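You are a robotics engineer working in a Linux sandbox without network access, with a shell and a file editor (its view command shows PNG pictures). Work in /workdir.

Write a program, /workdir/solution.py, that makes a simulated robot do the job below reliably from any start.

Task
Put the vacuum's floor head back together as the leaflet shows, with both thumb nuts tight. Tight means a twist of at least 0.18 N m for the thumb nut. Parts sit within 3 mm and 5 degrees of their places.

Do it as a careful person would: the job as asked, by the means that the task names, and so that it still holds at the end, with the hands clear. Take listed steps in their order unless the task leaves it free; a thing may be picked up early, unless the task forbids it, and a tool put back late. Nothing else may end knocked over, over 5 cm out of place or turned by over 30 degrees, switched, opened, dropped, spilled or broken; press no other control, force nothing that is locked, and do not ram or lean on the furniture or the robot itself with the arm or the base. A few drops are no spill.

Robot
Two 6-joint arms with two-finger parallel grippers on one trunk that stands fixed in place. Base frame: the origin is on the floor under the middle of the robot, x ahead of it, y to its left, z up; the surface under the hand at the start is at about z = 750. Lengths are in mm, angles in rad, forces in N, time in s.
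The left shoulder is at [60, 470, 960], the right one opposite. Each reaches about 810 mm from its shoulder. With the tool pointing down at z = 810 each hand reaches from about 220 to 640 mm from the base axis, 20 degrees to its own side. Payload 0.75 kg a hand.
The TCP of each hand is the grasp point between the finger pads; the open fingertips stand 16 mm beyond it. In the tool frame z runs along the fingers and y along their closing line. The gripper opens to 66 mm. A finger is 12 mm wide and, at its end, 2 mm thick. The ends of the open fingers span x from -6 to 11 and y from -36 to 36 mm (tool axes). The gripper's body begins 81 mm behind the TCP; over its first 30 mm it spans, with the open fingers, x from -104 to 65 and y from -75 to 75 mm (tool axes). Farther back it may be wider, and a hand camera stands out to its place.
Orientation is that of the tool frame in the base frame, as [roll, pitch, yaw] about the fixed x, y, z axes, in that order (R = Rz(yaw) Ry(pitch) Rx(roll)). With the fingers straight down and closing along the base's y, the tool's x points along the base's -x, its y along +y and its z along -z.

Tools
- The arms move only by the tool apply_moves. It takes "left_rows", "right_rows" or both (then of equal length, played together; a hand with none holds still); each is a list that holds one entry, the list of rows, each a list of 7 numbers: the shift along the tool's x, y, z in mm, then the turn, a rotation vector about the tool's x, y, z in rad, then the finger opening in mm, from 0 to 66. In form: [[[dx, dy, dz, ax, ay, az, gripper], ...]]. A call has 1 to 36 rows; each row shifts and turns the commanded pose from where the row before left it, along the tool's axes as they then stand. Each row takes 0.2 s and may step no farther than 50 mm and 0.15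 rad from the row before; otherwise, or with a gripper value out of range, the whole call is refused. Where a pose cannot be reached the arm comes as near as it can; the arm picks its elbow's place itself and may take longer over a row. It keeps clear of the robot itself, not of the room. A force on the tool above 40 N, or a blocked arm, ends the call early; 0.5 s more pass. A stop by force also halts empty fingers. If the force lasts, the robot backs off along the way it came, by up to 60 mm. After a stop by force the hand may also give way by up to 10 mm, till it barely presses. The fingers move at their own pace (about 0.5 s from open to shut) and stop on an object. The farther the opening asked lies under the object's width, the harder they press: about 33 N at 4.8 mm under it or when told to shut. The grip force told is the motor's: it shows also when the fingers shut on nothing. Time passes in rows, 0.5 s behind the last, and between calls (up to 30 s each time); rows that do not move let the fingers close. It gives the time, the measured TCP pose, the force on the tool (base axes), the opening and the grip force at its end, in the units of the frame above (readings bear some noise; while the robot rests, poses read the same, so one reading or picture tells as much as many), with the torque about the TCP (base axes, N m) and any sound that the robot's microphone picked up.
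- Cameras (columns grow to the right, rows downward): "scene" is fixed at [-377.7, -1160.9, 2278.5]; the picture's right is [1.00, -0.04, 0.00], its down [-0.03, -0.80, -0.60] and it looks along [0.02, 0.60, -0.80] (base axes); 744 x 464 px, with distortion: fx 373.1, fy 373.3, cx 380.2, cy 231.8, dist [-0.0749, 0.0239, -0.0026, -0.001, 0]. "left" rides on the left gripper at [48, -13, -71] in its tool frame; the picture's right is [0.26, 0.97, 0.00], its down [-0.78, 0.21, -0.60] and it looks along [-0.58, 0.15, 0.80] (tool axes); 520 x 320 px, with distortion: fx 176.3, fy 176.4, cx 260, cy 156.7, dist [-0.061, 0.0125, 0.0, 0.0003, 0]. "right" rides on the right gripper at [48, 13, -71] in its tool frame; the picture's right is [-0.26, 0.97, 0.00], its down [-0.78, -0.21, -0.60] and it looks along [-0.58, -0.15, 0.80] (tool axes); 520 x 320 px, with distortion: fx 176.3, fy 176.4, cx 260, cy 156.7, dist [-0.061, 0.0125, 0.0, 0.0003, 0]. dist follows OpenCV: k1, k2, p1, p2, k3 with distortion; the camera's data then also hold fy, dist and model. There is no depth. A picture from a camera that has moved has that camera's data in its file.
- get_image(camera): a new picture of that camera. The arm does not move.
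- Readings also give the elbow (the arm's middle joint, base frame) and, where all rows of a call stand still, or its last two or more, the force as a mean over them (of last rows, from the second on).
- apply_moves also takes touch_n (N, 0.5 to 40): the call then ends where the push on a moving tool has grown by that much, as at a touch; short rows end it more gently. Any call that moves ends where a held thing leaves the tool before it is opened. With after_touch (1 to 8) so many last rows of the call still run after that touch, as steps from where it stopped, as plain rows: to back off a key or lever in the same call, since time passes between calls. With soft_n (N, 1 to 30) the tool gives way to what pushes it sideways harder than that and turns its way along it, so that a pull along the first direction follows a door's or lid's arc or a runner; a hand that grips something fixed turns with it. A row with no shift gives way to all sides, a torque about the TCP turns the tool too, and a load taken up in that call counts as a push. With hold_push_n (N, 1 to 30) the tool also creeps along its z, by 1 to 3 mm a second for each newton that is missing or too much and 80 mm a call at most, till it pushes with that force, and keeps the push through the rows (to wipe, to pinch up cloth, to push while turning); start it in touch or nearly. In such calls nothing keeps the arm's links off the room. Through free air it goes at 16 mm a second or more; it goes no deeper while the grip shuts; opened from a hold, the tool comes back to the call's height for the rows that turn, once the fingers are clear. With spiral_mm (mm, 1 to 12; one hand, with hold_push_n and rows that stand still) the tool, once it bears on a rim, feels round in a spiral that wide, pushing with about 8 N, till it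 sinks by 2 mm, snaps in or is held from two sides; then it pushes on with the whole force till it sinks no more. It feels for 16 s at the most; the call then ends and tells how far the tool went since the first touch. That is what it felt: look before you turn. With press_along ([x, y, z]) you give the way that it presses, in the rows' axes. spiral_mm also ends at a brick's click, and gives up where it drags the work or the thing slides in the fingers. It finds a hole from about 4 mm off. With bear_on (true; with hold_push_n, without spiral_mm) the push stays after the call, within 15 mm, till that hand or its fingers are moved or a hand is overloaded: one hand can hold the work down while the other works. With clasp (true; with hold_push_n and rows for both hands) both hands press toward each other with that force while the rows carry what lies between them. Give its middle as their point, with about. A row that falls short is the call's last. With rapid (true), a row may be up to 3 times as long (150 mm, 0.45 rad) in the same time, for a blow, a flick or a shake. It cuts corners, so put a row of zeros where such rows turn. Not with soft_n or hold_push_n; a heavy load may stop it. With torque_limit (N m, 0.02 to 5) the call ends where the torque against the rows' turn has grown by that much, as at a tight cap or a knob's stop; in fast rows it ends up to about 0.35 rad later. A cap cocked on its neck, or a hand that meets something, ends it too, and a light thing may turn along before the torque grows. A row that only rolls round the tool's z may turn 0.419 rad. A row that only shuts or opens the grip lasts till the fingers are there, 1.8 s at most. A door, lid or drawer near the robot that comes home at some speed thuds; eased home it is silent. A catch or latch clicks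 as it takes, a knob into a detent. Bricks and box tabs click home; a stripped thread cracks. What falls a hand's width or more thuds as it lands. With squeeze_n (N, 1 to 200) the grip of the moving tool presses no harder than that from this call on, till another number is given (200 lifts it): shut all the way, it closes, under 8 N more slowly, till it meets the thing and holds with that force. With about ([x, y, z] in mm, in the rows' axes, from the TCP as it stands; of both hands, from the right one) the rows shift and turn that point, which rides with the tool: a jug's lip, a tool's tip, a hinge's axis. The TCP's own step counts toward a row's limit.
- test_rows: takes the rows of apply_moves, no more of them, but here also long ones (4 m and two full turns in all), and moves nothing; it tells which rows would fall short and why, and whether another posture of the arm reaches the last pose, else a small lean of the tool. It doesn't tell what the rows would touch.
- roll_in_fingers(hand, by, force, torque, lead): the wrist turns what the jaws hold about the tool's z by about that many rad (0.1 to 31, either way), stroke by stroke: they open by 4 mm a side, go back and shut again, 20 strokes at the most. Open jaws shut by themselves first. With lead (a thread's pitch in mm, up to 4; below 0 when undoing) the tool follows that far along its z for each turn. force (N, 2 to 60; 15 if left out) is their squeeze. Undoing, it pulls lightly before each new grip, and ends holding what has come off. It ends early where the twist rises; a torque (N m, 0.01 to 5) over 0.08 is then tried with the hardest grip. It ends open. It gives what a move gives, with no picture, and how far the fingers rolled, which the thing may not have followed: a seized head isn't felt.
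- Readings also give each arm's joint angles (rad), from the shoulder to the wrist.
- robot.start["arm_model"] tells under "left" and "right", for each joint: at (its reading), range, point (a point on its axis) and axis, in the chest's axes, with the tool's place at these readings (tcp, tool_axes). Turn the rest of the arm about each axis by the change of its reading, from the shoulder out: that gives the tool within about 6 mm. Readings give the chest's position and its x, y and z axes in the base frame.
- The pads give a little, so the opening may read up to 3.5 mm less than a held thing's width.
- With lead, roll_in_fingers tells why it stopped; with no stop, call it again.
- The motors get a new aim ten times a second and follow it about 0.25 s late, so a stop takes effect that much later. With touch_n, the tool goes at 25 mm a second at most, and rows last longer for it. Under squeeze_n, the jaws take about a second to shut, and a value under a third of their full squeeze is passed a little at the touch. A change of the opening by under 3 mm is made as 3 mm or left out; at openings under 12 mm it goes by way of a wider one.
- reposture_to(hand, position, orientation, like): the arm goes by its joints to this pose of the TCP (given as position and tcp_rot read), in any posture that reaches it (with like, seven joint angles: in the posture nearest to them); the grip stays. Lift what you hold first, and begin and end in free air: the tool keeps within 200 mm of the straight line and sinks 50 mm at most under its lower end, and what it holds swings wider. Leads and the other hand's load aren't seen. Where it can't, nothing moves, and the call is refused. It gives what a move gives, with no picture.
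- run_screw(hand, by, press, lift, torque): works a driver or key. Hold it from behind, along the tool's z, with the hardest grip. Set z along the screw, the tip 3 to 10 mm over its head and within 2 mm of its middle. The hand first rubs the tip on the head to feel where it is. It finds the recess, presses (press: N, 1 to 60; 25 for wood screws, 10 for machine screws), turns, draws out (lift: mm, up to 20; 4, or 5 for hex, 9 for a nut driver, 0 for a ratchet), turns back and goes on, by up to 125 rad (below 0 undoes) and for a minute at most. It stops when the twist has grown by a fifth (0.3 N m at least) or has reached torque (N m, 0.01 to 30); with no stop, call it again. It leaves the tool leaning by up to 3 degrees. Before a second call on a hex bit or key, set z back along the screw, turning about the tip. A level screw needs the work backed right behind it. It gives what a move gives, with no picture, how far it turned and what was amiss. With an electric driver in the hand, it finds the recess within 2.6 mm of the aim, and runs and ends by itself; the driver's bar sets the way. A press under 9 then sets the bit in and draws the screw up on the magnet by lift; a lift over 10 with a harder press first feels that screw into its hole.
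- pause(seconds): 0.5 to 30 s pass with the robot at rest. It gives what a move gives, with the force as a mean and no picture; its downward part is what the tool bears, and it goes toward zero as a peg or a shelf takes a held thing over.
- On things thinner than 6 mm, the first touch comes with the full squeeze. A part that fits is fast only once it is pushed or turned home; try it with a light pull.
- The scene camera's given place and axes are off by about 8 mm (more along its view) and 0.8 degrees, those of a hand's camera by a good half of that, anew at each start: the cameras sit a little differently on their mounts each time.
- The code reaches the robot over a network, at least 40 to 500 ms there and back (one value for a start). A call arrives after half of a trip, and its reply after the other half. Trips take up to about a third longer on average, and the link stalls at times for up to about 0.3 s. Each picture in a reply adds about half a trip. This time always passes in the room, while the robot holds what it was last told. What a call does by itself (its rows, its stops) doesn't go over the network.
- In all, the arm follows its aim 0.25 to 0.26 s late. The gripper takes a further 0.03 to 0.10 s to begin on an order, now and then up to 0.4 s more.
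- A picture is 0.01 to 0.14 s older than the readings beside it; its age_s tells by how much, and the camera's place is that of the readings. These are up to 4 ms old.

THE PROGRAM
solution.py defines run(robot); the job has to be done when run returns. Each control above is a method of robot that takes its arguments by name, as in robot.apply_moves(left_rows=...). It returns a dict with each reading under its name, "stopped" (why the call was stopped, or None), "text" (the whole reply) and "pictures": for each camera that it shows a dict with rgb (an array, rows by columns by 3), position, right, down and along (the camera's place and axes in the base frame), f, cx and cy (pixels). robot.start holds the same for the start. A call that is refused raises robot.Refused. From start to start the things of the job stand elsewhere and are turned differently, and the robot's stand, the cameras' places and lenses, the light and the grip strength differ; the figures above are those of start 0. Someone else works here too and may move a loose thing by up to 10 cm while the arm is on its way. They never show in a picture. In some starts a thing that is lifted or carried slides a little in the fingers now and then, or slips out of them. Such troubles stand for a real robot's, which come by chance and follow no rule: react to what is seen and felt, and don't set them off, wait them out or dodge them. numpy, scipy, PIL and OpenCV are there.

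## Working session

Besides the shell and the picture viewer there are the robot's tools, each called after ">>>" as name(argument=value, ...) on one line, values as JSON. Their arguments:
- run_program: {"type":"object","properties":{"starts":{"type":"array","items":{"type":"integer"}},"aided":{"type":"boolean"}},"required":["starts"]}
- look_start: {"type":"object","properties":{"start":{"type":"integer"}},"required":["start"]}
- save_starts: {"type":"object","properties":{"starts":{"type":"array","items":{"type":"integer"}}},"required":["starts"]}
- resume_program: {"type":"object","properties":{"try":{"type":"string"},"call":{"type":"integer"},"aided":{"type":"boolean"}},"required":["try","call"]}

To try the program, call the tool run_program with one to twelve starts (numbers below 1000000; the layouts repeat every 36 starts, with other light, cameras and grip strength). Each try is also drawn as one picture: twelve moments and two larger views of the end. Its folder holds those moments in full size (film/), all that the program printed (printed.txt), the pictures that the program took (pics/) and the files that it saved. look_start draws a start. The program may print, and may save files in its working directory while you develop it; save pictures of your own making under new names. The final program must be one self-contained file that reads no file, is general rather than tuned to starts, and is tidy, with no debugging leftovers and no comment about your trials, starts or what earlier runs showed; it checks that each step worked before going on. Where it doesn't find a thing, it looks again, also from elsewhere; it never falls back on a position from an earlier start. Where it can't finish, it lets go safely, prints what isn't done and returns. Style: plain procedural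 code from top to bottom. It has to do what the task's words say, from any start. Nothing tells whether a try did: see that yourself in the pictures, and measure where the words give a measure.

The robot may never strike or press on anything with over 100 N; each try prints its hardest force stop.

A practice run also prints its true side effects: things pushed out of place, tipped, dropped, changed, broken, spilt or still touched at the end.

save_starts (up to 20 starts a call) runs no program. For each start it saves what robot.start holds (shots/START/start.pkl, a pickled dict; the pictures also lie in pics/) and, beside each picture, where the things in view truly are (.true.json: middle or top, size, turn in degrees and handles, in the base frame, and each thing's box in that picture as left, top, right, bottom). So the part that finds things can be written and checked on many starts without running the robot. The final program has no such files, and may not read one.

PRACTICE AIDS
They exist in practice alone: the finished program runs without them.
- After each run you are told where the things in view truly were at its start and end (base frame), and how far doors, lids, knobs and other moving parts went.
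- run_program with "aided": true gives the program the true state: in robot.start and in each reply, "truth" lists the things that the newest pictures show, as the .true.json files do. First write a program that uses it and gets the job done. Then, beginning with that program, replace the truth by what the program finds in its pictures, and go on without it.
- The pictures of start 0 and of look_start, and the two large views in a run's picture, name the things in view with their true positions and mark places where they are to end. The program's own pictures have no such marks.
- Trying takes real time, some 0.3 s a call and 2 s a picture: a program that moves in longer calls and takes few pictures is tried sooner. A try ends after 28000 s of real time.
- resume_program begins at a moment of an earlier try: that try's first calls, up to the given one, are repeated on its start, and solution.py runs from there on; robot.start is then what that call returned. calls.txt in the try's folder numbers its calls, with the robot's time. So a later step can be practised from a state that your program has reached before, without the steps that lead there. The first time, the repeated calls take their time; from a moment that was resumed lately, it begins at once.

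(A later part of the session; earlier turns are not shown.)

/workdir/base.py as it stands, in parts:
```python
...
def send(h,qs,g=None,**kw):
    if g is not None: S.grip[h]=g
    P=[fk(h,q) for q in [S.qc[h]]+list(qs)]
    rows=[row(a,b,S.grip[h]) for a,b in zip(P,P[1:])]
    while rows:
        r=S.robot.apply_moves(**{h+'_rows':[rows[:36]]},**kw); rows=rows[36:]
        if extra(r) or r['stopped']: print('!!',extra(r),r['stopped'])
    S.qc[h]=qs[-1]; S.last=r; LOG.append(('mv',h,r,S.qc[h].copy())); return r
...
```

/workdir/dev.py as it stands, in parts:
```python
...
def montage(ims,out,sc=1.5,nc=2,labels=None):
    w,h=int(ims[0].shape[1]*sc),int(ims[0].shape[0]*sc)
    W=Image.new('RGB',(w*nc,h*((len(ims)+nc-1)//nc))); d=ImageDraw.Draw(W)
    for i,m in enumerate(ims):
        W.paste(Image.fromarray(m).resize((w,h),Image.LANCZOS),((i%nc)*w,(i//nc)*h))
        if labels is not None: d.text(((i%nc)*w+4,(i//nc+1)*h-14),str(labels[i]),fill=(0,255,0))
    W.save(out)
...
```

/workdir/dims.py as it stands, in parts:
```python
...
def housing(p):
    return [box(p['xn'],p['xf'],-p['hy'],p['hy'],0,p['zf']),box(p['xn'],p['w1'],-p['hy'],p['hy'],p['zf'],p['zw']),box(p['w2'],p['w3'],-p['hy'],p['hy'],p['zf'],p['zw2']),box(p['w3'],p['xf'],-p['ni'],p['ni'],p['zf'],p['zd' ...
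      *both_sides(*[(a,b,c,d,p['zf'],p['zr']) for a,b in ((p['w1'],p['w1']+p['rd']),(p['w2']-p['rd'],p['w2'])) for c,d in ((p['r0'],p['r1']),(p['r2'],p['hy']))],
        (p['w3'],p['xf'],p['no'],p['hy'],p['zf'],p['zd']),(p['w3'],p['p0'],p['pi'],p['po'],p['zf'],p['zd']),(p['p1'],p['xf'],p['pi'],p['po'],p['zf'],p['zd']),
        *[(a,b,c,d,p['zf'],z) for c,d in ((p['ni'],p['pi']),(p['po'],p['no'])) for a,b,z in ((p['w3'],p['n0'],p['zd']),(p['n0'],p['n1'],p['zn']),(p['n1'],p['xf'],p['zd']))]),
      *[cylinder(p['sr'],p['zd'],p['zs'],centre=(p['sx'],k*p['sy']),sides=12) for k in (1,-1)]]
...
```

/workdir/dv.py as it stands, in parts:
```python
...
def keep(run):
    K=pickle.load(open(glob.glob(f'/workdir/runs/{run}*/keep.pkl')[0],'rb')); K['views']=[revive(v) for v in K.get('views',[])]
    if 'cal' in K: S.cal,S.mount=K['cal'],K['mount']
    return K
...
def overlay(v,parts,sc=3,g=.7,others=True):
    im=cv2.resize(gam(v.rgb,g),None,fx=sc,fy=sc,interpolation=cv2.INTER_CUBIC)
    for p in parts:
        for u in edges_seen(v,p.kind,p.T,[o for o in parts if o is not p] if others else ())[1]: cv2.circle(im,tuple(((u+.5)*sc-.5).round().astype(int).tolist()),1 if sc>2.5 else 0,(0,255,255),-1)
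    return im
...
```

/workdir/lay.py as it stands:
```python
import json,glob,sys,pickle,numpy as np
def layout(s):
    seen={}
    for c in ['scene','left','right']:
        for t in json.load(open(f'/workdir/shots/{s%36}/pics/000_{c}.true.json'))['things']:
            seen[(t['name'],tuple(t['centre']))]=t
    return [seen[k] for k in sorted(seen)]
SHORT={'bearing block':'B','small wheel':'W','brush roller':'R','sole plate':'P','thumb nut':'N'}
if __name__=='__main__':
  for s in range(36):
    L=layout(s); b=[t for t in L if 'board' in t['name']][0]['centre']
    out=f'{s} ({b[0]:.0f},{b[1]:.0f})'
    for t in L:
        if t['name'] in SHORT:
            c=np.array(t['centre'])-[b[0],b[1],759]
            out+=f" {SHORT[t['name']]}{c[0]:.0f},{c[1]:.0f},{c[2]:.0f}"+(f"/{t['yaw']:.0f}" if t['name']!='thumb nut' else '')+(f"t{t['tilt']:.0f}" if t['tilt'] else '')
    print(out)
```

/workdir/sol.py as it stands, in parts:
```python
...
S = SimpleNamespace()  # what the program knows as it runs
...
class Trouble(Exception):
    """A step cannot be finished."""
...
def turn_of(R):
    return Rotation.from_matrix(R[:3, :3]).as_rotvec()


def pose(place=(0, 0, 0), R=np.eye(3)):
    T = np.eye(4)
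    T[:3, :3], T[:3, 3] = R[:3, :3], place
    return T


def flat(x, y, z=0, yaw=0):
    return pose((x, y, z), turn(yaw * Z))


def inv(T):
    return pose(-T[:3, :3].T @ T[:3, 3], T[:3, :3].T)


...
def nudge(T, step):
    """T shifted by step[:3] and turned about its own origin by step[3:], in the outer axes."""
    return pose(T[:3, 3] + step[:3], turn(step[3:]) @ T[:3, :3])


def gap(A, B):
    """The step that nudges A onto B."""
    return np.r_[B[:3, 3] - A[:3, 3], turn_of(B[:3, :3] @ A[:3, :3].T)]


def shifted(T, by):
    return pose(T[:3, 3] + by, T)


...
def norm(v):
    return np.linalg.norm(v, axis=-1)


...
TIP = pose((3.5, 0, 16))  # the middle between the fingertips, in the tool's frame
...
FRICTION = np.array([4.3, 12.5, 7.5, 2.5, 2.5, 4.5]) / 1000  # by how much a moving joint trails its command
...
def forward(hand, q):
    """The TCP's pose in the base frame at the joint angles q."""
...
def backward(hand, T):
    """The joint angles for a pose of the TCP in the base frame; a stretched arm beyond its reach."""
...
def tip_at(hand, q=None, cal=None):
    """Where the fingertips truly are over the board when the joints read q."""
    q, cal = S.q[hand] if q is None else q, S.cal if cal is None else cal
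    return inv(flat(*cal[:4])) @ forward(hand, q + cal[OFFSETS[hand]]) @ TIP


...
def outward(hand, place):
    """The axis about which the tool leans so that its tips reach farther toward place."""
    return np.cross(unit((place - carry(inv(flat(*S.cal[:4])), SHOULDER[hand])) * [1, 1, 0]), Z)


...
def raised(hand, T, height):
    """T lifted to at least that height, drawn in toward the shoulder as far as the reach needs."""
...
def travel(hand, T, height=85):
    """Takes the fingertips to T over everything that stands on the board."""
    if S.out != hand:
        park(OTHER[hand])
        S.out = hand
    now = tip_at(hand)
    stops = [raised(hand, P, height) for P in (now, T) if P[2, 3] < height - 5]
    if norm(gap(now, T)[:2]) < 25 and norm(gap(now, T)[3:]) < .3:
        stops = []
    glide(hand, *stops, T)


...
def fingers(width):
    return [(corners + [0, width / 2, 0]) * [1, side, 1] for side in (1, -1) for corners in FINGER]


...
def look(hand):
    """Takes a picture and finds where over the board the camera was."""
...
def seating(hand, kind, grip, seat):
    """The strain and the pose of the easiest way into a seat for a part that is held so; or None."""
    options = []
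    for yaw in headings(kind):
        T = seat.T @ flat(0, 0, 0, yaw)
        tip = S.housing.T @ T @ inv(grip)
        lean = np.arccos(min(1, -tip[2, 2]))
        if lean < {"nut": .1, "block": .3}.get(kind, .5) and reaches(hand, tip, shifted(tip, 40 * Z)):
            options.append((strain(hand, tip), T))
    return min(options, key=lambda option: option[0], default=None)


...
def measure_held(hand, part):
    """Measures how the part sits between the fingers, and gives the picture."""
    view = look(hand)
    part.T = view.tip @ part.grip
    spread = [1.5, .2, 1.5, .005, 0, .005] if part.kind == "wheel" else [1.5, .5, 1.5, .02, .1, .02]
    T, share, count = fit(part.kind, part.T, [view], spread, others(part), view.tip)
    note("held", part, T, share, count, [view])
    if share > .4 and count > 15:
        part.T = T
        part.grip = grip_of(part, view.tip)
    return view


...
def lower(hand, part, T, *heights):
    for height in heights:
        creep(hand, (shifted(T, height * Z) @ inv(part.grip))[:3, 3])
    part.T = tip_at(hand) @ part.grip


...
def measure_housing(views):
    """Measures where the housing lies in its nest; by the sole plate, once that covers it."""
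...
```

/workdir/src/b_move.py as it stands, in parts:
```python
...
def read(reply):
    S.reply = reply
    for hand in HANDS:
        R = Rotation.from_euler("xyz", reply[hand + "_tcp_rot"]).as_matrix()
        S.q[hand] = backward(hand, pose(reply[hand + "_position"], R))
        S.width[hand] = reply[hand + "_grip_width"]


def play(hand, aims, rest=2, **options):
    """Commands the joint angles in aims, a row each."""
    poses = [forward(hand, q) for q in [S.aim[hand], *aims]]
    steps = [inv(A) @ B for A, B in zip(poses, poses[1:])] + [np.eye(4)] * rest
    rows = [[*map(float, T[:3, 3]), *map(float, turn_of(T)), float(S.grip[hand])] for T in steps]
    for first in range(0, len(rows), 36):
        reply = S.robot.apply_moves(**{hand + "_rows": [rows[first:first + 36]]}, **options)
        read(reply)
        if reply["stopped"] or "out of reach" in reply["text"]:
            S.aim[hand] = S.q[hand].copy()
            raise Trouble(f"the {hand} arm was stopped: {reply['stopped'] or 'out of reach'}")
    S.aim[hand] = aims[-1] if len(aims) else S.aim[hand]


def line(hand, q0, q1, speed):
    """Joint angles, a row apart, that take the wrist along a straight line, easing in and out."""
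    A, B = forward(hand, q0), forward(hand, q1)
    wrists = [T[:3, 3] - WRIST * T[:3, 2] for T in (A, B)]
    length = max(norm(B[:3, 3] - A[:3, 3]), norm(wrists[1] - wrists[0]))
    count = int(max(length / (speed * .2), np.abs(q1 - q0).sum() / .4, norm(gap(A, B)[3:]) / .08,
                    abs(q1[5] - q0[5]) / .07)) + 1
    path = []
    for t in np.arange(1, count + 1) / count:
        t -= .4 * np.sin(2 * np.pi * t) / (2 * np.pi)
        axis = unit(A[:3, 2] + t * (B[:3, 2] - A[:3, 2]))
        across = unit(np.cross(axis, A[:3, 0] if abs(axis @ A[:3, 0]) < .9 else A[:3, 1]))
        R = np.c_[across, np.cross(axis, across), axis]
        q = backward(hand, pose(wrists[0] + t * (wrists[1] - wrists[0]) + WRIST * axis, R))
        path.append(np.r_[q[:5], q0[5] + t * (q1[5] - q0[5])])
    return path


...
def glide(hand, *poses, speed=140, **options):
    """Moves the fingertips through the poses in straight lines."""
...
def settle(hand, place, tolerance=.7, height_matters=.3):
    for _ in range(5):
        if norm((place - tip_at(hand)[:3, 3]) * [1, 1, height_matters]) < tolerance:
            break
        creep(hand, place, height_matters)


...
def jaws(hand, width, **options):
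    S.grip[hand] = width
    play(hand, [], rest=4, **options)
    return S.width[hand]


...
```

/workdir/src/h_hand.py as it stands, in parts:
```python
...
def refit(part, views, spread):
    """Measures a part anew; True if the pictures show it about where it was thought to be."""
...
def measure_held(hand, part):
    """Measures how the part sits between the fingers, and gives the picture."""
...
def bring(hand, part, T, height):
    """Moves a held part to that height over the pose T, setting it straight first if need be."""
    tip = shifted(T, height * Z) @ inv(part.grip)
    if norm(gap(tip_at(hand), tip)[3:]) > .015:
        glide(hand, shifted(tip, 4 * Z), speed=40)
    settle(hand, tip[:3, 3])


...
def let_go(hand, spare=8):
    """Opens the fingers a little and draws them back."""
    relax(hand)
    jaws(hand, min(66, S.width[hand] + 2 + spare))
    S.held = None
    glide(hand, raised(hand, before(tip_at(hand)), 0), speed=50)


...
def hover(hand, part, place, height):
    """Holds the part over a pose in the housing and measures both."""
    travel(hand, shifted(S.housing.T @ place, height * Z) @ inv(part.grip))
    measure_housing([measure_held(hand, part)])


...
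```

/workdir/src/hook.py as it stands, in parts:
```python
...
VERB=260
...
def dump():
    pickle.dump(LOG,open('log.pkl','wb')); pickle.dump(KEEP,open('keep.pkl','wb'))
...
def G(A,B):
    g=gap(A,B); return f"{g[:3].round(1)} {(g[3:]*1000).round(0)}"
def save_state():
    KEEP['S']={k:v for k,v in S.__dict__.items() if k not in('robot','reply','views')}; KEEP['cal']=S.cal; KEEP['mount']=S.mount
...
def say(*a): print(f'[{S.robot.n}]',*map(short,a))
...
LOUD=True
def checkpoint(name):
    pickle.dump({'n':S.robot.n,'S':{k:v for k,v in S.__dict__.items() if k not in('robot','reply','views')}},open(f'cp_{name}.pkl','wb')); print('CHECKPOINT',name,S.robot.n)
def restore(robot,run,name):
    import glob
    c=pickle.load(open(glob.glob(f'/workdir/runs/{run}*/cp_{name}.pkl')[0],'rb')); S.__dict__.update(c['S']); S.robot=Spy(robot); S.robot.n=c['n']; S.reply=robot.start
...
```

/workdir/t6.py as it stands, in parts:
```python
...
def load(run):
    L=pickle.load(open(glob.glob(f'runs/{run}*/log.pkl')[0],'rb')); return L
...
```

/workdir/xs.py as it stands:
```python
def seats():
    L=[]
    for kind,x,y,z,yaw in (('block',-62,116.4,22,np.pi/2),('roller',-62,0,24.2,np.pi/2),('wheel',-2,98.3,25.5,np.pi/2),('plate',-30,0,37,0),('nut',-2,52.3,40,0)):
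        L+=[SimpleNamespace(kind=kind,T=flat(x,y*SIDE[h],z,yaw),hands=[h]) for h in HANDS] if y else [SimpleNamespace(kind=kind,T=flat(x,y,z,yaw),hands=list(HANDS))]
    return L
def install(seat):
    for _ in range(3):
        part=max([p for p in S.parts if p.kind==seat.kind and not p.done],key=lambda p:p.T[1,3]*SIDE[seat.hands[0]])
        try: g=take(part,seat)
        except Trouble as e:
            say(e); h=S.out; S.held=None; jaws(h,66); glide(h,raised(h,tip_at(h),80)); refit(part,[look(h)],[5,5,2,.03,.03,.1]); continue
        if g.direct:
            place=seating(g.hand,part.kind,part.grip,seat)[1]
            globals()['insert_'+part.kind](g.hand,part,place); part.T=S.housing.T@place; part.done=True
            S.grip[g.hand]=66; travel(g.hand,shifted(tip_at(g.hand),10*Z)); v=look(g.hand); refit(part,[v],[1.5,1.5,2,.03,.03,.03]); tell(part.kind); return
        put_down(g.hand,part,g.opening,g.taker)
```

>>> resume_program(try="040_start0", call=392, aided=true)

```text
start 0: the program ran to its end; ended at 1078 s after 137 calls; force stops 0; side effects: vac nut1 is still touched; picture: runs/041_start0/film.png
truly, at the start (base frame, mm): bearing block middle [371.0, 345.0, 777.0], turned 52.0 degrees; small wheel middle [303.0, -333.0, 779.0], turned -46.0 degrees; bearing block middle [304.0, 74.0, 777.0], turned 138.0 degrees; small wheel middle [625.0, -118.0, 779.0], turned 130.0 degrees; brush roller middle [575.0, 250.0, 775.0], turned -178.0 degrees; sole plate middle [530.0, -295.0, 774.0], turned -90.0 degrees; thumb nut middle [343.0, -408.0, 765.0], turned -4.0 degrees; thumb nut middle [422.0, -162.0, 765.0], turned 165.0 degrees; floor head housing middle [484.0, 0.0, 781.0], turned -90.0 degrees; vacuum repair board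 middle [485.0, 0.0, 764.0], turned -90.0 degrees
truly, at the end (base frame, mm): bearing block middle [400.0, 115.0, 781.0], turned 88.0 degrees; small wheel middle [455.0, -101.0, 785.0], turned -92.0 degrees; bearing block middle [394.0, -117.0, 781.0], turned 89.0 degrees; small wheel middle [459.0, 94.0, 785.0], turned -92.0 degrees; brush roller middle [397.0, 2.0, 783.0], turned 88.0 degrees; sole plate middle [429.0, -1.0, 796.0], turned -91.0 degrees; thumb nut middle [316.0, -408.0, 765.0], turned -4.0 degrees; thumb nut middle [456.0, -55.0, 798.0], turned 85.0 degrees; floor head housing middle [458.0, -3.0, 781.0], turned -91.0 degrees; vacuum repair board middle [462.0, -2.0, 764.0], turned -91.0 degrees; floor head leaflet middle [798.0, -95.0, 883.0], turned -86.0 degrees; dice tower kit board middle [576.0, 0.0, 466.0], turned -90.0 degrees
 23.5 0.07 33.7
[458] -0.30 0.197 23.5 0.14 32.6
[459] -0.10 0.203 23.2 0.16 32.6
[460] 0.10 0.197 23.2 0.17 33.0
[461] 0.30 0.204 23.2 0.13 33.0
[462] 0.50 0.193 23.2 0.15 33.2
[463] 0.70 0.199 23.2 0.17 33.3
[464] 0.90 0.200 23.5 0.16 33.5
[465] 1.10 0.201 23.5 0.17 32.6
[466] 1.30 0.199 23.8 0.13 33.1
[467] 1.50 0.203 23.8 0.16 32.7
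[468] 1.69 0.196 23.8 0.15 32.6
[469] 1.90 0.201 23.8 0.14 33.0
[470] 2.10 0.202 23.8 0.12 32.8
[471] 2.30 0.198 23.8 0.17 33.3
[472] 2.50 0.201 23.8 0.13 33.4
[473] 2.70 0.202 23.5 0.12 33.1
  TRUE nut [-138.9 -408.5    6. ] -3 t0 | nut [ -4.1 -51.1  40. ] -39 t0
CHECKPOINT k2 477
[478] -2.50 0.189 23.2 0.16 33.2
[479] -2.31 0.198 23.2 0.17 32.6
[480] -2.10 0.203 23.2 0.16 33.1
[481] -1.90 0.203 23.5 0.16 33.0
[482] -1.71 0.196 23.5 0.13 32.4
[483] -1.50 0.202 23.5 0.11 33.0
[484] -1.30 0.203 23.5 0.15 32.5
[485] -1.10 0.202 23.5 0.11 32.3
[486] -0.90 0.197 23.5 0.15 33.0
[487] -0.70 0.201 23.5 0.15 33.2
[488] -0.50 0.196 23.5 0.15 32.6
[489] -0.30 0.206 23.2 0.14 33.2
[490] -0.10 0.196 23.2 0.11 32.8
[491] 0.10 0.198 23.2 0.15 32.7
[492] 0.30 0.199 23.0 0.14 32.8
[493] 0.50 0.201 23.0 0.12 33.2
[494] 0.69 0.196 23.2 0.23 33.1
  TRUE nut [-138.9 -408.5    6. ] -3 t0 | nut [ -6.1 -53.1  39. ] 122 t0
[496] 0.73 0.038 23.2 0.24 32.8
[497] 0.77 0.040 23.2 0.28 33.1
[498] 0.81 0.037 23.2 0.27 33.0
[499] 0.85 0.038 23.2 0.32 33.4
[500] 0.89 0.048 23.2 0.36 33.0
[501] 0.93 0.036 23.2 0.36 33.0
[502] 0.96 0.033 23.2 0.38 32.9
[503] 1.01 0.044 23.2 0.42 33.2
  TRUE nut [-138.9 -408.5    6. ] -3 t0 | nut [ -6.1 -52.1  39. ] 105 t0
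[505] 1.05 0.039 23.2 0.48 33.3
[506] 1.09 0.043 23.2 0.49 33.2
[507] 1.12 0.034 23.5 0.52 33.0
[508] 1.16 0.041 23.5 0.52 33.0
[509] 1.20 0.039 23.5 0.51 33.2
[510] 1.24 0.038 23.5 0.56 33.0
[511] 1.28 0.040 23.8 0.57 33.0
[512] 1.32 0.039 23.8 0.57 33.0
  TRUE nut [-138.9 -408.5    6. ] -3 t0 | nut [ -5.1 -52.1  39. ] 91 t0
[514] 1.36 0.041 24.0 0.54 33.2
[515] 1.40 0.039 24.0 0.56 33.3
[516] 1.44 0.044 24.3 0.55 32.8
[517] 1.48 0.039 24.6 0.57 33.0
[518] 1.53 0.042 24.6 0.58 32.6
[519] 1.56 0.040 24.6 0.50 32.8
[520] 1.61 0.041 24.8 0.52 32.9
[521] 1.64 0.037 24.8 0.47 33.3
  TRUE nut [-138.9 -408.5    6. ] -3 t0 | nut [ -5.1 -52.1  39. ] 87 t0
[523] 1.69 0.049 24.8 0.21 33.1
[524] 1.73 0.040 24.6 0.24 33.2
[525] 1.78 0.046 24.0 0.20 32.9
[526] 1.82 0.038 23.2 0.16 33.3
[527] 1.85 0.035 22.7 0.21 33.1
[528] 1.90 0.046 22.4 0.24 32.7
  TRUE nut [-138.9 -408.5    6. ] -3 t0 | nut [ -5.1 -53.1  39. ] 86 t0
```

```bash
cd /workdir && python - <<'EOF'
s=open('src/b_move.py').read()
a=s.index('def play('); b=s.index('def line(')
s=s[:a]+'''def send(hand, steps, **options):
    """Plays steps in the tool's axes, a row each; gives why they were cut short, or None."""
    rows = [[*map(float, step), float(S.grip[hand])] for step in steps]
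    for first in range(0, len(rows), 36):
        reply = S.robot.apply_moves(**{hand + "_rows": [rows[first:first + 36]]}, **options)
        read(reply)
        if reply["stopped"] or "out of reach" in reply["text"]:
            S.aim[hand] = S.q[hand].copy()
            return reply["stopped"] or "out of reach"
    return None


def play(hand, aims, rest=2, **options):
    """Commands the joint angles in aims, a row each."""
    poses = [forward(hand, q) for q in [S.aim[hand], *aims]]
    steps = [inv(A) @ B for A, B in zip(poses, poses[1:])] + [np.eye(4)] * rest
    stopped = send(hand, [np.r_[T[:3, 3], turn_of(T)] for T in steps], **options)
    if stopped:
        raise Trouble(f"the {hand} arm was stopped: {stopped}")
    S.aim[hand] = aims[-1] if len(aims) else S.aim[hand]


def roll(hand, angle, step=.4, **options):
    """Turns the last joint alone to that angle; gives why it was cut short, or None."""
    by = angle - S.q[hand][5]
    count = int(abs(by) / step) + 1
    stopped = send(hand, [[0, 0, 0, 0, 0, by / count]] * count + [[0] * 6] * 2, **options)
    if not stopped:
        lead = np.r_[(S.aim[hand] - S.q[hand])[:5], by]
        S.aim[hand] = S.q[hand] + np.clip(lead, -FRICTION, FRICTION)
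    return stopped


'''+s[b:]
open('src/b_move.py','w').write(s)
s=open('src/h_hand.py').read()
s+='''def twist(hand):
    """The torque with which the hand turns about its own z, as the motors tell it, in N m."""
    return forward(hand, S.q[hand])[:3, 2] @ S.reply[hand + "_torque"]


def start_nut(hand, part, place):
    """Feels the held nut onto its stud, on which it slides down to the thread."""
    for _ in range(4):
        hover(hand, part, place, 24)
        bring(hand, part, S.housing.T @ place, 15)
        send(hand, [[0] * 6] * 5, hold_push_n=8, spiral_mm=4)
        S.aim[hand] = S.q[hand].copy()
        measure_held(hand, part)
        say("nut on", G(S.housing.T @ place, part.T))
        if part.T[2, 3] < 47.5:
            jaws(hand, 35)
            S.held = None
            return
        glide(hand, shifted(tip_at(hand), 15 * Z), speed=30)
    raise Trouble("the nut does not go onto its stud")


def grip_nut(hand, part, angle):
    """Winds the open hand back to that angle, sets the wrist's axis over the nut and shuts the fingers."""
    roll(hand, angle - .1)
    roll(hand, angle)
    part.T = flat(*part.T[:3, 3])
    if not refit(part, [look(hand)], [2, 2, 2, .01, .01, 0]):
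        raise Trouble("the nut is not on its stud")
    tip = tip_at(hand)
    place = np.r_[part.T[:2, 3], max(part.T[2, 3] - 3.5, 38.5)] + TIP[0, 3] * tip[:3, 0]
    settle(hand, place, 1.8, .8)
    say("  nut", part.T[:3, 3], tip[:3, 3] - place, tip_at(hand)[:3, 3] - place)
    if not 20 < jaws(hand, 0) < 28:
        raise Trouble("the fingers missed the nut")


def tighten(hand, part):
    """Runs the nut down in long strokes, then tightens it in small steps. Gives the twist reached."""
    snug = False
    for _ in range(16):
        grip_nut(hand, part, -1 if snug else -2.6)
        if snug and part.T[2, 3] < 41.5 and tip_at(hand)[2, 3] > 35.5:
            twists = []
            while S.q[hand][5] < 1 and max(twists, default=0) < S.drag[hand] + .31:
                roll(hand, S.q[hand][5] + .07)
                twists.append(twist(hand))
                if S.width[hand] > 24.7 and twists[-1] > S.drag[hand] + .24:
                    break
            say("  twists", S.drag[hand], twists, S.width[hand])
            if max(twists) > S.drag[hand] + .24:
                return max(twists) - S.drag[hand]
            snug = max(twists) > S.drag[hand] + .1
        else:
            snug = roll(hand, 2.6, .22, torque_limit=.15) is not None
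        jaws(hand, 35)
    raise Trouble("the nut does not get tight")


def measure_drag(hand):
    """What the wrist's own friction reads as while it turns freely."""
    readings = []
    for _ in range(5):
        roll(hand, S.q[hand][5] + .07)
        readings.append(twist(hand))
    say("drag", readings)
    S.drag[hand] = np.mean(readings)


def insert_nut(hand, part, place):
    measure_drag(hand)
    start_nut(hand, part, place)
    say("tight", tighten(hand, part))
    let_go(hand)


'''
open('src/h_hand.py','w').write(s)
EOF
cat > x8.py <<'EOF'
def run(robot):
    global LOUD,VERB
    try:
        restore(robot,'034','s5'); S.drag={}; LOUD=False
        for i in (7,6):
            install(seats()[i]); checkpoint(f's{i}')
    except Exception: traceback.print_exc(file=__import__('sys').stdout)
    save_state(); dump()
EOF
./mk xs.py x8.py
```

```text
(no output)
```

>>> resume_program(try="034_start0", call=288, aided=true)

```text
start 0: the program ran to its end; ended at 689 s after 24 calls; force stops 0; side effects: none; picture: runs/042_start0/film.png
truly, at the start (base frame, mm): bearing block middle [371.0, 345.0, 777.0], turned 52.0 degrees; small wheel middle [303.0, -333.0, 779.0], turned -46.0 degrees; bearing block middle [304.0, 74.0, 777.0], turned 138.0 degrees; small wheel middle [625.0, -118.0, 779.0], turned 130.0 degrees; brush roller middle [575.0, 250.0, 775.0], turned -178.0 degrees; sole plate middle [530.0, -295.0, 774.0], turned -90.0 degrees; thumb nut middle [343.0, -408.0, 765.0], turned -4.0 degrees; thumb nut middle [422.0, -162.0, 765.0], turned 165.0 degrees; floor head housing middle [484.0, 0.0, 781.0], turned -90.0 degrees; vacuum repair board middle [485.0, 0.0, 764.0], turned -90.0 degrees
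truly, at the end (base frame, mm): bearing block middle [399.0, 116.0, 781.0], turned 90.0 degrees; small wheel middle [457.0, -98.0, 785.0], turned -90.0 degrees; bearing block middle [398.0, -117.0, 781.0], turned 90.0 degrees; small wheel middle [458.0, 98.0, 785.0], turned -90.0 degrees; brush roller middle [398.0, 1.0, 783.0], turned 90.0 degrees; sole plate middle [430.0, 0.0, 796.0], turned -91.0 degrees; thumb nut middle [465.0, -41.0, 802.0], turned 34.0 degrees; thumb nut middle [398.0, -163.0, 765.0], turned 165.0 degrees; floor head housing middle [459.0, -1.0, 781.0], turned -90.0 degrees; vacuum repair board middle [462.0, -1.0, 764.0], turned -91.0 degrees; floor head leaflet middle [798.0, -95.0, 883.0], turned -86.0 degrees; dice tower kit board middle [576.0, 0.0, 466.0], turned -90.0 degrees
[295] took nut right True [0.  0.9 1.2] [2. 2. 3.] width 24.0
[302] drag (-0.06 -0.17 -0.16 -0.13 -0.01)
   [307] apply_moves: the right tool went since the first touch: [5.3, 7.8, -4.2] | stopped in row 5 (right hand): it sank and bears again, or is held from two sides; the commanded pose is now the measured one
[308] nut on [ 9.8 13.1  6.2] [-89.  34.  -6.]
Traceback (most recent call last):
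  File "solution.py", line 1407, in run
    install(seats()[i]); checkpoint(f's{i}')
    ~~~~~~~^^^^^^^^^^^^
  File "solution.py", line 1399, in install
    globals()['insert_'+part.kind](g.hand,part,place); part.T=S.housing.T@place; part.done=True
    ~~~~~~~~~~~~~~~~~~~~~~~~~~~~~~^^^^^^^^^^^^^^^^^^^
  File "solution.py", line 1281, in insert_nut
    say("tight", tighten(hand, part))
                 ~~~~~~~^^^^^^^^^^^^
  File "solution.py", line 1250, in tighten
    grip_nut(hand, part, -1 if snug else -2.6)
    ~~~~~~~~^^^^^^^^^^^^^^^^^^^^^^^^^^^^^^^^^^
  File "solution.py", line 1237, in grip_nut
    raise Trouble("the nut is not on its stud")
<run_path>.Trouble: the nut is not on its stud
```

```bash
cd /workdir && cat runs/042*/printed.txt | cut -c1-220
```

```text
[295] took nut right True [0.  0.9 1.2] [2. 2. 3.] width 24.0
[302] drag (-0.06 -0.17 -0.16 -0.13 -0.01)
   [307] apply_moves: the right tool went since the first touch: [5.3, 7.8, -4.2] | stopped in row 5 (right hand): it sank and bears again, or is held from two sides; the commanded pose is now the measured one
[308] nut on [ 9.8 13.1  6.2] [-89.  34.  -6.]
Traceback (most recent call last):
  File "solution.py", line 1407, in run
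    install(seats()[i]); checkpoint(f's{i}')
    ~~~~~~~^^^^^^^^^^^^
  File "solution.py", line 1399, in install
    globals()['insert_'+part.kind](g.hand,part,place); part.T=S.housing.T@place; part.done=True
    ~~~~~~~~~~~~~~~~~~~~~~~~~~~~~~^^^^^^^^^^^^^^^^^^^
  File "solution.py", line 1281, in insert_nut
    say("tight", tighten(hand, part))
                 ~~~~~~~^^^^^^^^^^^^
  File "solution.py", line 1250, in tighten
    grip_nut(hand, part, -1 if snug else -2.6)
    ~~~~~~~~^^^^^^^^^^^^^^^^^^^^^^^^^^^^^^^^^^
  File "solution.py", line 1237, in grip_nut
    raise Trouble("the nut is not on its stud")
<run_path>.Trouble: the nut is not on its stud
```

```bash
cd /workdir && python -c "
from dv import *
K=keep('042')
V=K['views']
for i,v in enumerate(V): print(i,v.tag,v.parts[0].T[:3,3],v.tip[:3,3],(inv(v.tip)@v.parts[0].T)[:3,3],v.q)
montage([overlay(V[i],V[i].parts,3)[100:600,400:1200] for i in (1,2,3,4)],'pics/a.png',1.1,2)
import pickle
L=pickle.load(open('runs/042_start0/log.pkl','rb'))
for i,(n,k,o) in enumerate(L[8:],8+288):
    if n=='apply_moves':
        q=backward('right',pose(o['right_position'],Rotation.from_euler('xyz',o['right_tcp_rot']).as_matrix())); print(i,len(k['right_rows'][0]),tip_at('right',q)[:3,3],q,o['right_torque'],o['right_ft_force'])
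"
```

```text
0 290 refit nut 0.75 [-141.5 -408.3    6.4] [-145.95 -405.7    53.19] [-1.66 -5.62 46.71] [ 0.25  0.    2.45  0.02  0.62 -0.28]
1 297 held nut 0.77 [-140.61 -408.1    80.29] [-144.11 -410.11   76.8 ] [-4.08 -0.06 -3.45] [ 0.25 -0.07  2.43 -0.03  0.72 -0.24]
2 304 held nut 0.74 [ -4.6  -55.31  54.46] [ -6.69 -59.21  51.8 ] [-4.32 -0.15 -2.8 ] [ 0.83  0.95  0.84 -0.04  1.34 -0.23]
3 304 refit plate 0.70 [-33.8   -0.6   37.58] [ -6.69 -59.21  51.8 ] [-40.76  50.56  12.39] [ 0.83  0.95  0.84 -0.04  1.34 -0.23]
4 308 held nut 0.71 [  3.53 -40.05  46.23] [  0.92 -44.65  43.89] [-5.37 -0.31 -2.12] [ 0.84  0.95  0.85 -0.04  1.24 -0.23]
5 312 refit nut 0.44 [  5.16 -38.94  44.48] [  5.92 -39.98  43.62] [-0.32 -1.25 -0.86] [ 0.84  0.95  0.86 -0.03  1.23 -2.61]
296 7 [-144.17 -410.02   77.  ] [ 0.25 -0.07  2.43 -0.02  0.72 -0.24] [0.0, -0.14, 0.0] [-0.1, -0.5, -6.5]
298 3 [-143.11 -410.43   78.22] [ 0.25 -0.07  2.42 -0.03  0.72 -0.16] [0.06, -0.08, 0.06] [-1.4, -2.0, -4.0]
299 3 [-143.41 -409.64   78.23] [ 0.25 -0.07  2.42 -0.02  0.72 -0.11] [-0.11, 0.13, 0.16] [-0.8, -0.1, -3.1]
300 3 [-143.62 -408.93   78.14] [ 0.25 -0.07  2.42 -0.02  0.72 -0.04] [-0.13, 0.1, 0.15] [-0.2, -1.5, -3.2]
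301 3 [-141.94 -409.87   78.92] [ 0.25 -0.07  2.42 -0.03  0.72  0.05] [0.01, -0.1, 0.13] [2.4, -0.5, -5.1]
302 3 [-143.26 -408.82   79.07] [ 0.25 -0.07  2.42 -0.03  0.72  0.11] [0.03, 0.11, 0.01] [2.7, -0.1, -3.5]
303 18 [ -7.06 -59.18  51.74] [ 0.83  0.94  0.84 -0.04  1.34 -0.23] [-0.03, 0.09, -0.05] [-1.3, -2.3, 2.1]
305 4 [ -7.89 -56.92  54.61] [ 0.83  0.91  0.89 -0.03  1.28 -0.23] [-0.16, 0.03, 0.1] [13.9, 15.5, -3.1]
306 3 [ -8.67 -56.83  52.41] [ 0.84  0.91  0.9  -0.03  1.28 -0.23] [-0.11, 0.02, 0.14] [12.8, 13.9, -2.2]
307 5 [  0.73 -44.79  44.02] [ 0.84  0.95  0.85 -0.03  1.24 -0.23] [-0.12, 0.02, -0.05] [2.5, 3.4, 2.7]
309 4 [  0.53 -44.25  44.01] [ 0.84  0.95  0.85 -0.03  1.24 -0.23] [-0.17, 0.05, -0.09] [4.4, 5.1, 0.3]
310 9 [  5.69 -39.46  43.73] [ 0.84  0.95  0.85 -0.03  1.24 -2.7 ] [0.16, -0.02, -0.13] [-2.4, -3.7, 0.5]
311 3 [  5.9  -39.64  43.83] [ 0.84  0.95  0.85 -0.03  1.24 -2.61] [-0.07, 0.12, 0.13] [5.5, 6.5, -0.1]
```

View /workdir/pics/a.png

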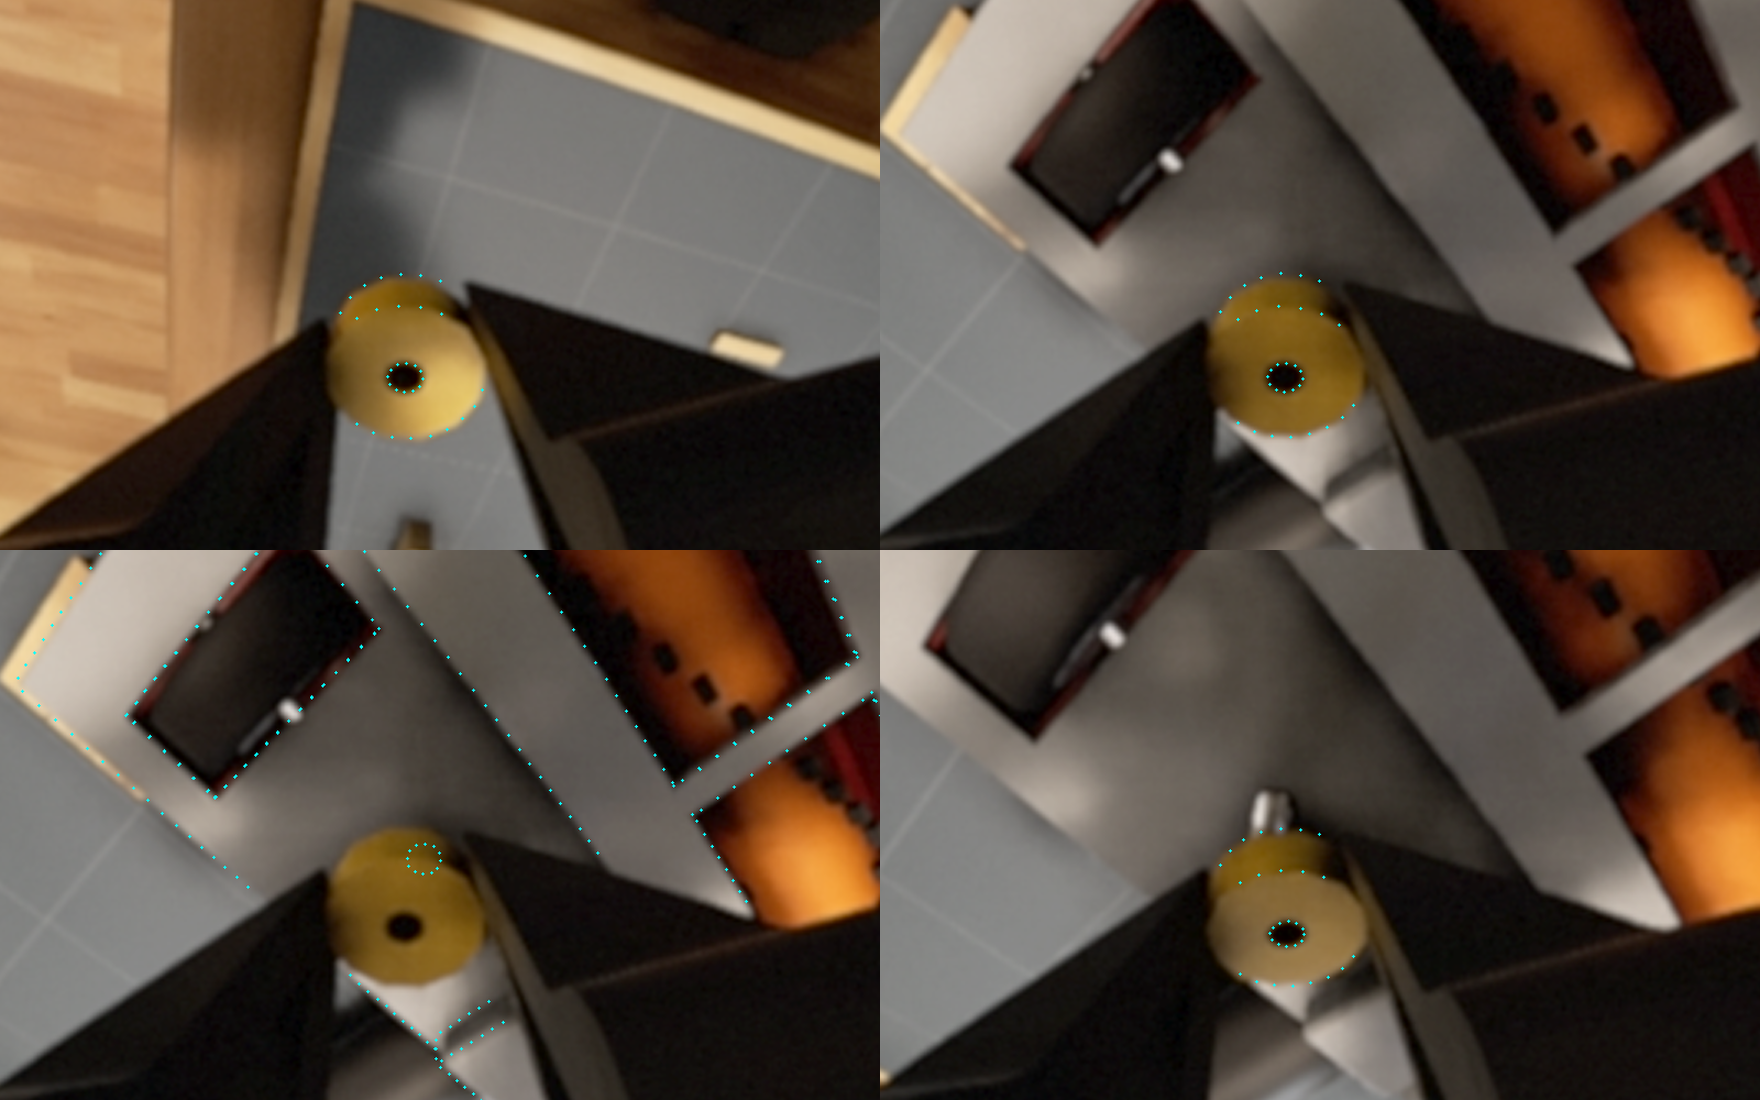

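```bash
cd /workdir && python - <<'EOF'
s=open('src/b_move.py').read()
s=s.replace('''    stops = [raised(hand, P, height) for P in (now, T) if P[2, 3] < height - 5]
    if norm(gap(now, T)[:2]) < 25 and norm(gap(now, T)[3:]) < .3:
        stops = []
    glide(hand, *stops, T)
''','''    if norm(gap(now, T)[:2]) > 25 or norm(gap(now, T)[3:]) > .3:
        start = [raised(hand, now, height)] if now[2, 3] < height - 5 else []
        glide(hand, *start, raised(hand, T, height) if T[2, 3] < height else T)
        if T[2, 3] >= height:
            return
    glide(hand, T, speed=80)
''')
open('src/b_move.py','w').write(s)
s=open('src/h_hand.py').read()
s=s.replace("return forward(hand, S.q[hand])[:3, 2] @ S.reply","return -forward(hand, S.q[hand])[:3, 2] @ S.reply")
s=s.replace('''    spread = [1.5, .2, 1.5, .005, 0, .005] if part.kind == "wheel" else [1.5, .5, 1.5, .02, .1, .02]
''','''    spread = {"wheel": [1.5, .2, 1.5, .005, 0, .005], "nut": [1.5, .3, 1.5, .005, .02, 0]}.get(
        part.kind, [1.5, .5, 1.5, .02, .1, .02])
''')
a=s.index('def start_nut'); b=s.index('def tighten')
s=s[:a]+'''def start_nut(hand, part, place):
    """Feels the held nut onto its stud, on which it slides down to the thread."""
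    for _ in range(5):
        hover(hand, part, place, 26)
        T = shifted(S.housing.T @ place, -1.5 * np.cross(Z, outward(hand, place[:3, 3])))
        lower(hand, part, T, 20, 15, 10)
        say("nut at", G(S.housing.T @ place, part.T))
        send(hand, [[0] * 6] * 5, hold_push_n=8, spiral_mm=4, press_along=(-tip_at(hand)[2, :3]).tolist())
        S.aim[hand] = S.q[hand].copy()
        measure_housing([measure_held(hand, part)])
        miss = gap(S.housing.T @ place, part.T)
        say("nut on", G(S.housing.T @ place, part.T))
        if miss[2] < 8 and norm(miss[:2]) < 4:
            jaws(hand, 35)
            S.held = None
            return
        glide(hand, shifted(tip_at(hand), 20 * Z), speed=30)
    raise Trouble("the nut does not go onto its stud")


def grip_nut(hand, part, angle):
    """Winds the open hand back to that angle, sets the wrist's axis over the nut and shuts the fingers."""
    tip = tip_at(hand)
    lean = np.cross(tip[:3, 2], -Z)
    if norm(lean) > .04:
        glide(hand, nudge(tip, np.r_[0, 0, 0, lean]), speed=30)
    roll(hand, angle - .1)
    roll(hand, angle)
    part.T = flat(*part.T[:3, 3])
    if not refit(part, [look(hand)], [2, 2, 2, .01, .01, 0]):
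        raise Trouble("the nut is not on its stud")
    tip = tip_at(hand)
    place = np.r_[part.T[:2, 3], max(part.T[2, 3] - 3.5, 38.5)] + TIP[0, 3] * tip[:3, 0]
    settle(hand, place, 1.8, .8)
    say("  nut", part.T[:3, 3], tip[:3, 3] - place, tip_at(hand)[:3, 3] - place, norm(tip[:2, 2]))
    if not 20 < jaws(hand, 0) < 28:
        raise Trouble("the fingers missed the nut")


'''+s[b:]
s=s.replace('''    for _ in range(5):
        roll(hand, S.q[hand][5] + .07)
        readings.append(twist(hand))
    say("drag", readings)
    S.drag[hand] = np.mean(readings)''','''    for _ in range(6):
        roll(hand, S.q[hand][5] + .07)
        readings.append(twist(hand))
    say("drag", readings)
    S.drag[hand] = np.mean(sorted(readings)[2:])''')
open('src/h_hand.py','w').write(s)
s=open('src/g_plan.py').read()
s=s.replace('{"nut": .1, "block": .3}','{"nut": .25, "block": .3}')
open('src/g_plan.py','w').write(s)
EOF
python - <<'EOF'
import sys; sys.path.insert(0,'/workdir')
from sol import *
S.cal=np.r_[460,0,759,np.zeros(25)]
o=outward('right',np.array([0,-52,0.])); print(o,np.cross(Z,o),np.cross(o,Z))
EOF
./mk xs.py x8.py
```

```text
[ 0.72249169 -0.69137961  0.        ] [ 0.69137961  0.72249169 -0.        ] [-0.69137961 -0.72249169  0.        ]
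```

>>> resume_program(try="034_start0", call=288, aided=true)

```text
start 0: the program ran to its end; ended at 1179 s after 228 calls; force stops 0; side effects: none; picture: runs/043_start0/film.png
truly, at the start (base frame, mm): bearing block middle [371.0, 345.0, 777.0], turned 52.0 degrees; small wheel middle [303.0, -333.0, 779.0], turned -46.0 degrees; bearing block middle [304.0, 74.0, 777.0], turned 138.0 degrees; small wheel middle [625.0, -118.0, 779.0], turned 130.0 degrees; brush roller middle [575.0, 250.0, 775.0], turned -178.0 degrees; sole plate middle [530.0, -295.0, 774.0], turned -90.0 degrees; thumb nut middle [343.0, -408.0, 765.0], turned -4.0 degrees; thumb nut middle [422.0, -162.0, 765.0], turned 165.0 degrees; floor head housing middle [484.0, 0.0, 781.0], turned -90.0 degrees; vacuum repair board middle [485.0, 0.0, 764.0], turned -90.0 degrees
truly, at the end (base frame, mm): bearing block middle [402.0, 115.0, 781.0], turned 88.0 degrees; small wheel middle [455.0, -100.0, 785.0], turned -92.0 degrees; bearing block middle [395.0, -117.0, 781.0], turned 88.0 degrees; small wheel middle [461.0, 96.0, 785.0], turned -92.0 degrees; brush roller middle [399.0, 0.0, 783.0], turned 89.0 degrees; sole plate middle [430.0, -1.0, 796.0], turned -92.0 degrees; thumb nut middle [457.0, -54.0, 798.0], turned 19.0 degrees; thumb nut middle [460.0, 50.0, 798.0], turned 95.0 degrees; floor head housing middle [459.0, -2.0, 781.0], turned -92.0 degrees; vacuum repair board middle [462.0, -2.0, 764.0], turned -91.0 degrees; floor head leaflet middle [798.0, -95.0, 883.0], turned -86.0 degrees; dice tower kit board middle [576.0, 0.0, 466.0], turned -90.0 degrees
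 (right hand): it sank and bears again, or is held from two sides; the commanded pose is now the measured one
[312] nut on [0.7 0.6 4.9] [34. -5. 19.]
[318]   nut [ -5.57 -53.11  46.06] [-0.1  -1.19 -2.2 ] [0.07 1.18 0.11] 0.00
[324]   nut [ -4.39 -51.41  45.59] [-0.51  1.19 -0.75] [-0.51  1.19 -0.75] 0.00
[330]   nut [ -4.76 -51.3   44.95] [ 0.57  0.05 -2.08] [ 0.57  0.05 -2.08] 0.00
[337]   nut [ -5.04 -51.84  44.4 ] [-1.6   0.39 -5.06] [ 0.71 -0.78  0.76] 0.01
[343]   nut [ -3.08 -53.07  43.63] [-0.31  0.05  1.18] [-0.31  0.05  1.18] 0.01
[351]   nut [ -2.86 -53.21  43.13] [0.38 0.83 2.25] [0.7  0.88 0.04] 0.01
[357]   nut [ -3.76 -53.16  41.95] [ 0.64  0.2  -1.78] [ 0.64  0.2  -1.78] 0.01
[366]   nut [ -4.93 -53.35  40.71] [ 0.24 -1.05 -2.13] [ 0.32 -0.9  -0.72] 0.01
   [368] apply_moves: stopped in row 9 (right hand): the torque grew by the amount asked; the commanded pose is now the measured one
[372]   nut [ -3.84 -52.66  40.28] [ 0.57 -1.19  0.  ] [ 0.57 -1.19  0.  ] 0.01
[379]   twists 0.15 (0.26 0.37 0.39 0.38 0.44 0.48) 23.2
[379] tight 0.34
  TRUE nut [ -4.1 -51.1  39. ] 20 t0 | nut [ -61.2 -162.1    6. ] 166 t0
CHECKPOINT s7 385
[394] took nut right False [ 0.2 -0.8  0.4] [ 11. -15.   8.] width 23.8
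[416] took nut left True [0.1 0.5 0.1] [ 7. 11.  3.] width 23.5
[424] drag (0.14 0.15 0.14 0.14 0.13 0.13)
[430] nut at [-0.2  0.5 11. ] [-9. -6.  2.]
   [431] apply_moves: the left tool went since the first touch: [-0.8, 0.9, -1.0]
[432] nut on [ 1.1 -0.9  4.1] [-36. -36. -23.]
[441]   nut [-3.95 52.2  45.8 ] [ 2.41 17.1  -8.28] [ 1.27 -0.86  2.04] 0.01
[451]   nut [-4.09 53.3  44.88] [1.17 0.68 3.43] [-0.13  0.59 -1.46] 0.02
[459]   nut [-6.01 53.18 44.07] [-0.91  0.46 -2.38] [-0.31 -0.25  0.81] 0.02
[465]   nut [-5.96 52.79 43.33] [ 0.21 -0.76  1.2 ] [ 0.21 -0.76  1.2 ] 0.02
[471]   nut [-5.88 52.42 42.67] [-0.38  0.07  0.98] [-0.38  0.07  0.98] 0.02
[479]   nut [-5.75 52.99 41.85] [ 1.23 -2.14  3.79] [-0.91  0.17 -1.59] 0.01
[487]   nut [-5.39 52.53 41.66] [0.5  0.27 4.5 ] [-0.05  0.59 -1.  ] 0.02
[494]   nut [-5.96 52.9  40.24] [-1.52  0.8  -0.91] [-0.67 -0.08 -1.01] 0.02
   [496] apply_moves: stopped in row 10 (left hand): the torque grew by the amount asked; the commanded pose is now the measured one
[501]   nut [-3.88 53.01 39.41] [-2.25  1.08 -2.37] [-0.8  -0.29  0.78] 0.02
[510]   twists 0.14 (0.37 0.32 0.29 0.09 0.20 0.30 0.43 0.54) 23.2
[510] tight 0.40
  TRUE nut [ -4.1 -52.1  39. ] 20 t0 | nut [-2.9 52.  39. ] 96 t0
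CHECKPOINT s6 516
```

```bash
cd /workdir && cat runs/043*/printed.txt | cut -c1-220
```

```text
[296] took nut right True [-0.2 -0.   0.1] [-3.  2. 11.] width 23.8
[304] drag (0.03 0.16 0.16 0.11 0.17 0.03)
[310] nut at [-1.6  0.4 13.3] [-2. -0.  4.]
   [311] apply_moves: the right tool went since the first touch: [0.6, -2.7, -6.9] | stopped in row 5 (right hand): it sank and bears again, or is held from two sides; the commanded pose is now the measured one
[312] nut on [0.7 0.6 4.9] [34. -5. 19.]
[318]   nut [ -5.57 -53.11  46.06] [-0.1  -1.19 -2.2 ] [0.07 1.18 0.11] 0.00
[324]   nut [ -4.39 -51.41  45.59] [-0.51  1.19 -0.75] [-0.51  1.19 -0.75] 0.00
[330]   nut [ -4.76 -51.3   44.95] [ 0.57  0.05 -2.08] [ 0.57  0.05 -2.08] 0.00
[337]   nut [ -5.04 -51.84  44.4 ] [-1.6   0.39 -5.06] [ 0.71 -0.78  0.76] 0.01
[343]   nut [ -3.08 -53.07  43.63] [-0.31  0.05  1.18] [-0.31  0.05  1.18] 0.01
[351]   nut [ -2.86 -53.21  43.13] [0.38 0.83 2.25] [0.7  0.88 0.04] 0.01
[357]   nut [ -3.76 -53.16  41.95] [ 0.64  0.2  -1.78] [ 0.64  0.2  -1.78] 0.01
[366]   nut [ -4.93 -53.35  40.71] [ 0.24 -1.05 -2.13] [ 0.32 -0.9  -0.72] 0.01
   [368] apply_moves: stopped in row 9 (right hand): the torque grew by the amount asked; the commanded pose is now the measured one
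[372]   nut [ -3.84 -52.66  40.28] [ 0.57 -1.19  0.  ] [ 0.57 -1.19  0.  ] 0.01
[379]   twists 0.15 (0.26 0.37 0.39 0.38 0.44 0.48) 23.2
[379] tight 0.34
  TRUE nut [ -4.1 -51.1  39. ] 20 t0 | nut [ -61.2 -162.1    6. ] 166 t0
CHECKPOINT s7 385
[394] took nut right False [ 0.2 -0.8  0.4] [ 11. -15.   8.] width 23.8
[416] took nut left True [0.1 0.5 0.1] [ 7. 11.  3.] width 23.5
[424] drag (0.14 0.15 0.14 0.14 0.13 0.13)
[430] nut at [-0.2  0.5 11. ] [-9. -6.  2.]
   [431] apply_moves: the left tool went since the first touch: [-0.8, 0.9, -1.0]
[432] nut on [ 1.1 -0.9  4.1] [-36. -36. -23.]
[441]   nut [-3.95 52.2  45.8 ] [ 2.41 17.1  -8.28] [ 1.27 -0.86  2.04] 0.01
[451]   nut [-4.09 53.3  44.88] [1.17 0.68 3.43] [-0.13  0.59 -1.46] 0.02
[459]   nut [-6.01 53.18 44.07] [-0.91  0.46 -2.38] [-0.31 -0.25  0.81] 0.02
[465]   nut [-5.96 52.79 43.33] [ 0.21 -0.76  1.2 ] [ 0.21 -0.76  1.2 ] 0.02
[471]   nut [-5.88 52.42 42.67] [-0.38  0.07  0.98] [-0.38  0.07  0.98] 0.02
[479]   nut [-5.75 52.99 41.85] [ 1.23 -2.14  3.79] [-0.91  0.17 -1.59] 0.01
[487]   nut [-5.39 52.53 41.66] [0.5  0.27 4.5 ] [-0.05  0.59 -1.  ] 0.02
[494]   nut [-5.96 52.9  40.24] [-1.52  0.8  -0.91] [-0.67 -0.08 -1.01] 0.02
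   [496] apply_moves: stopped in row 10 (left hand): the torque grew by the amount asked; the commanded pose is now the measured one
[501]   nut [-3.88 53.01 39.41] [-2.25  1.08 -2.37] [-0.8  -0.29  0.78] 0.02
[510]   twists 0.14 (0.37 0.32 0.29 0.09 0.20 0.30 0.43 0.54) 23.2
[510] tight 0.40
  TRUE nut [ -4.1 -52.1  39. ] 20 t0 | nut [-2.9 52.  39. ] 96 t0
CHECKPOINT s6 516
```

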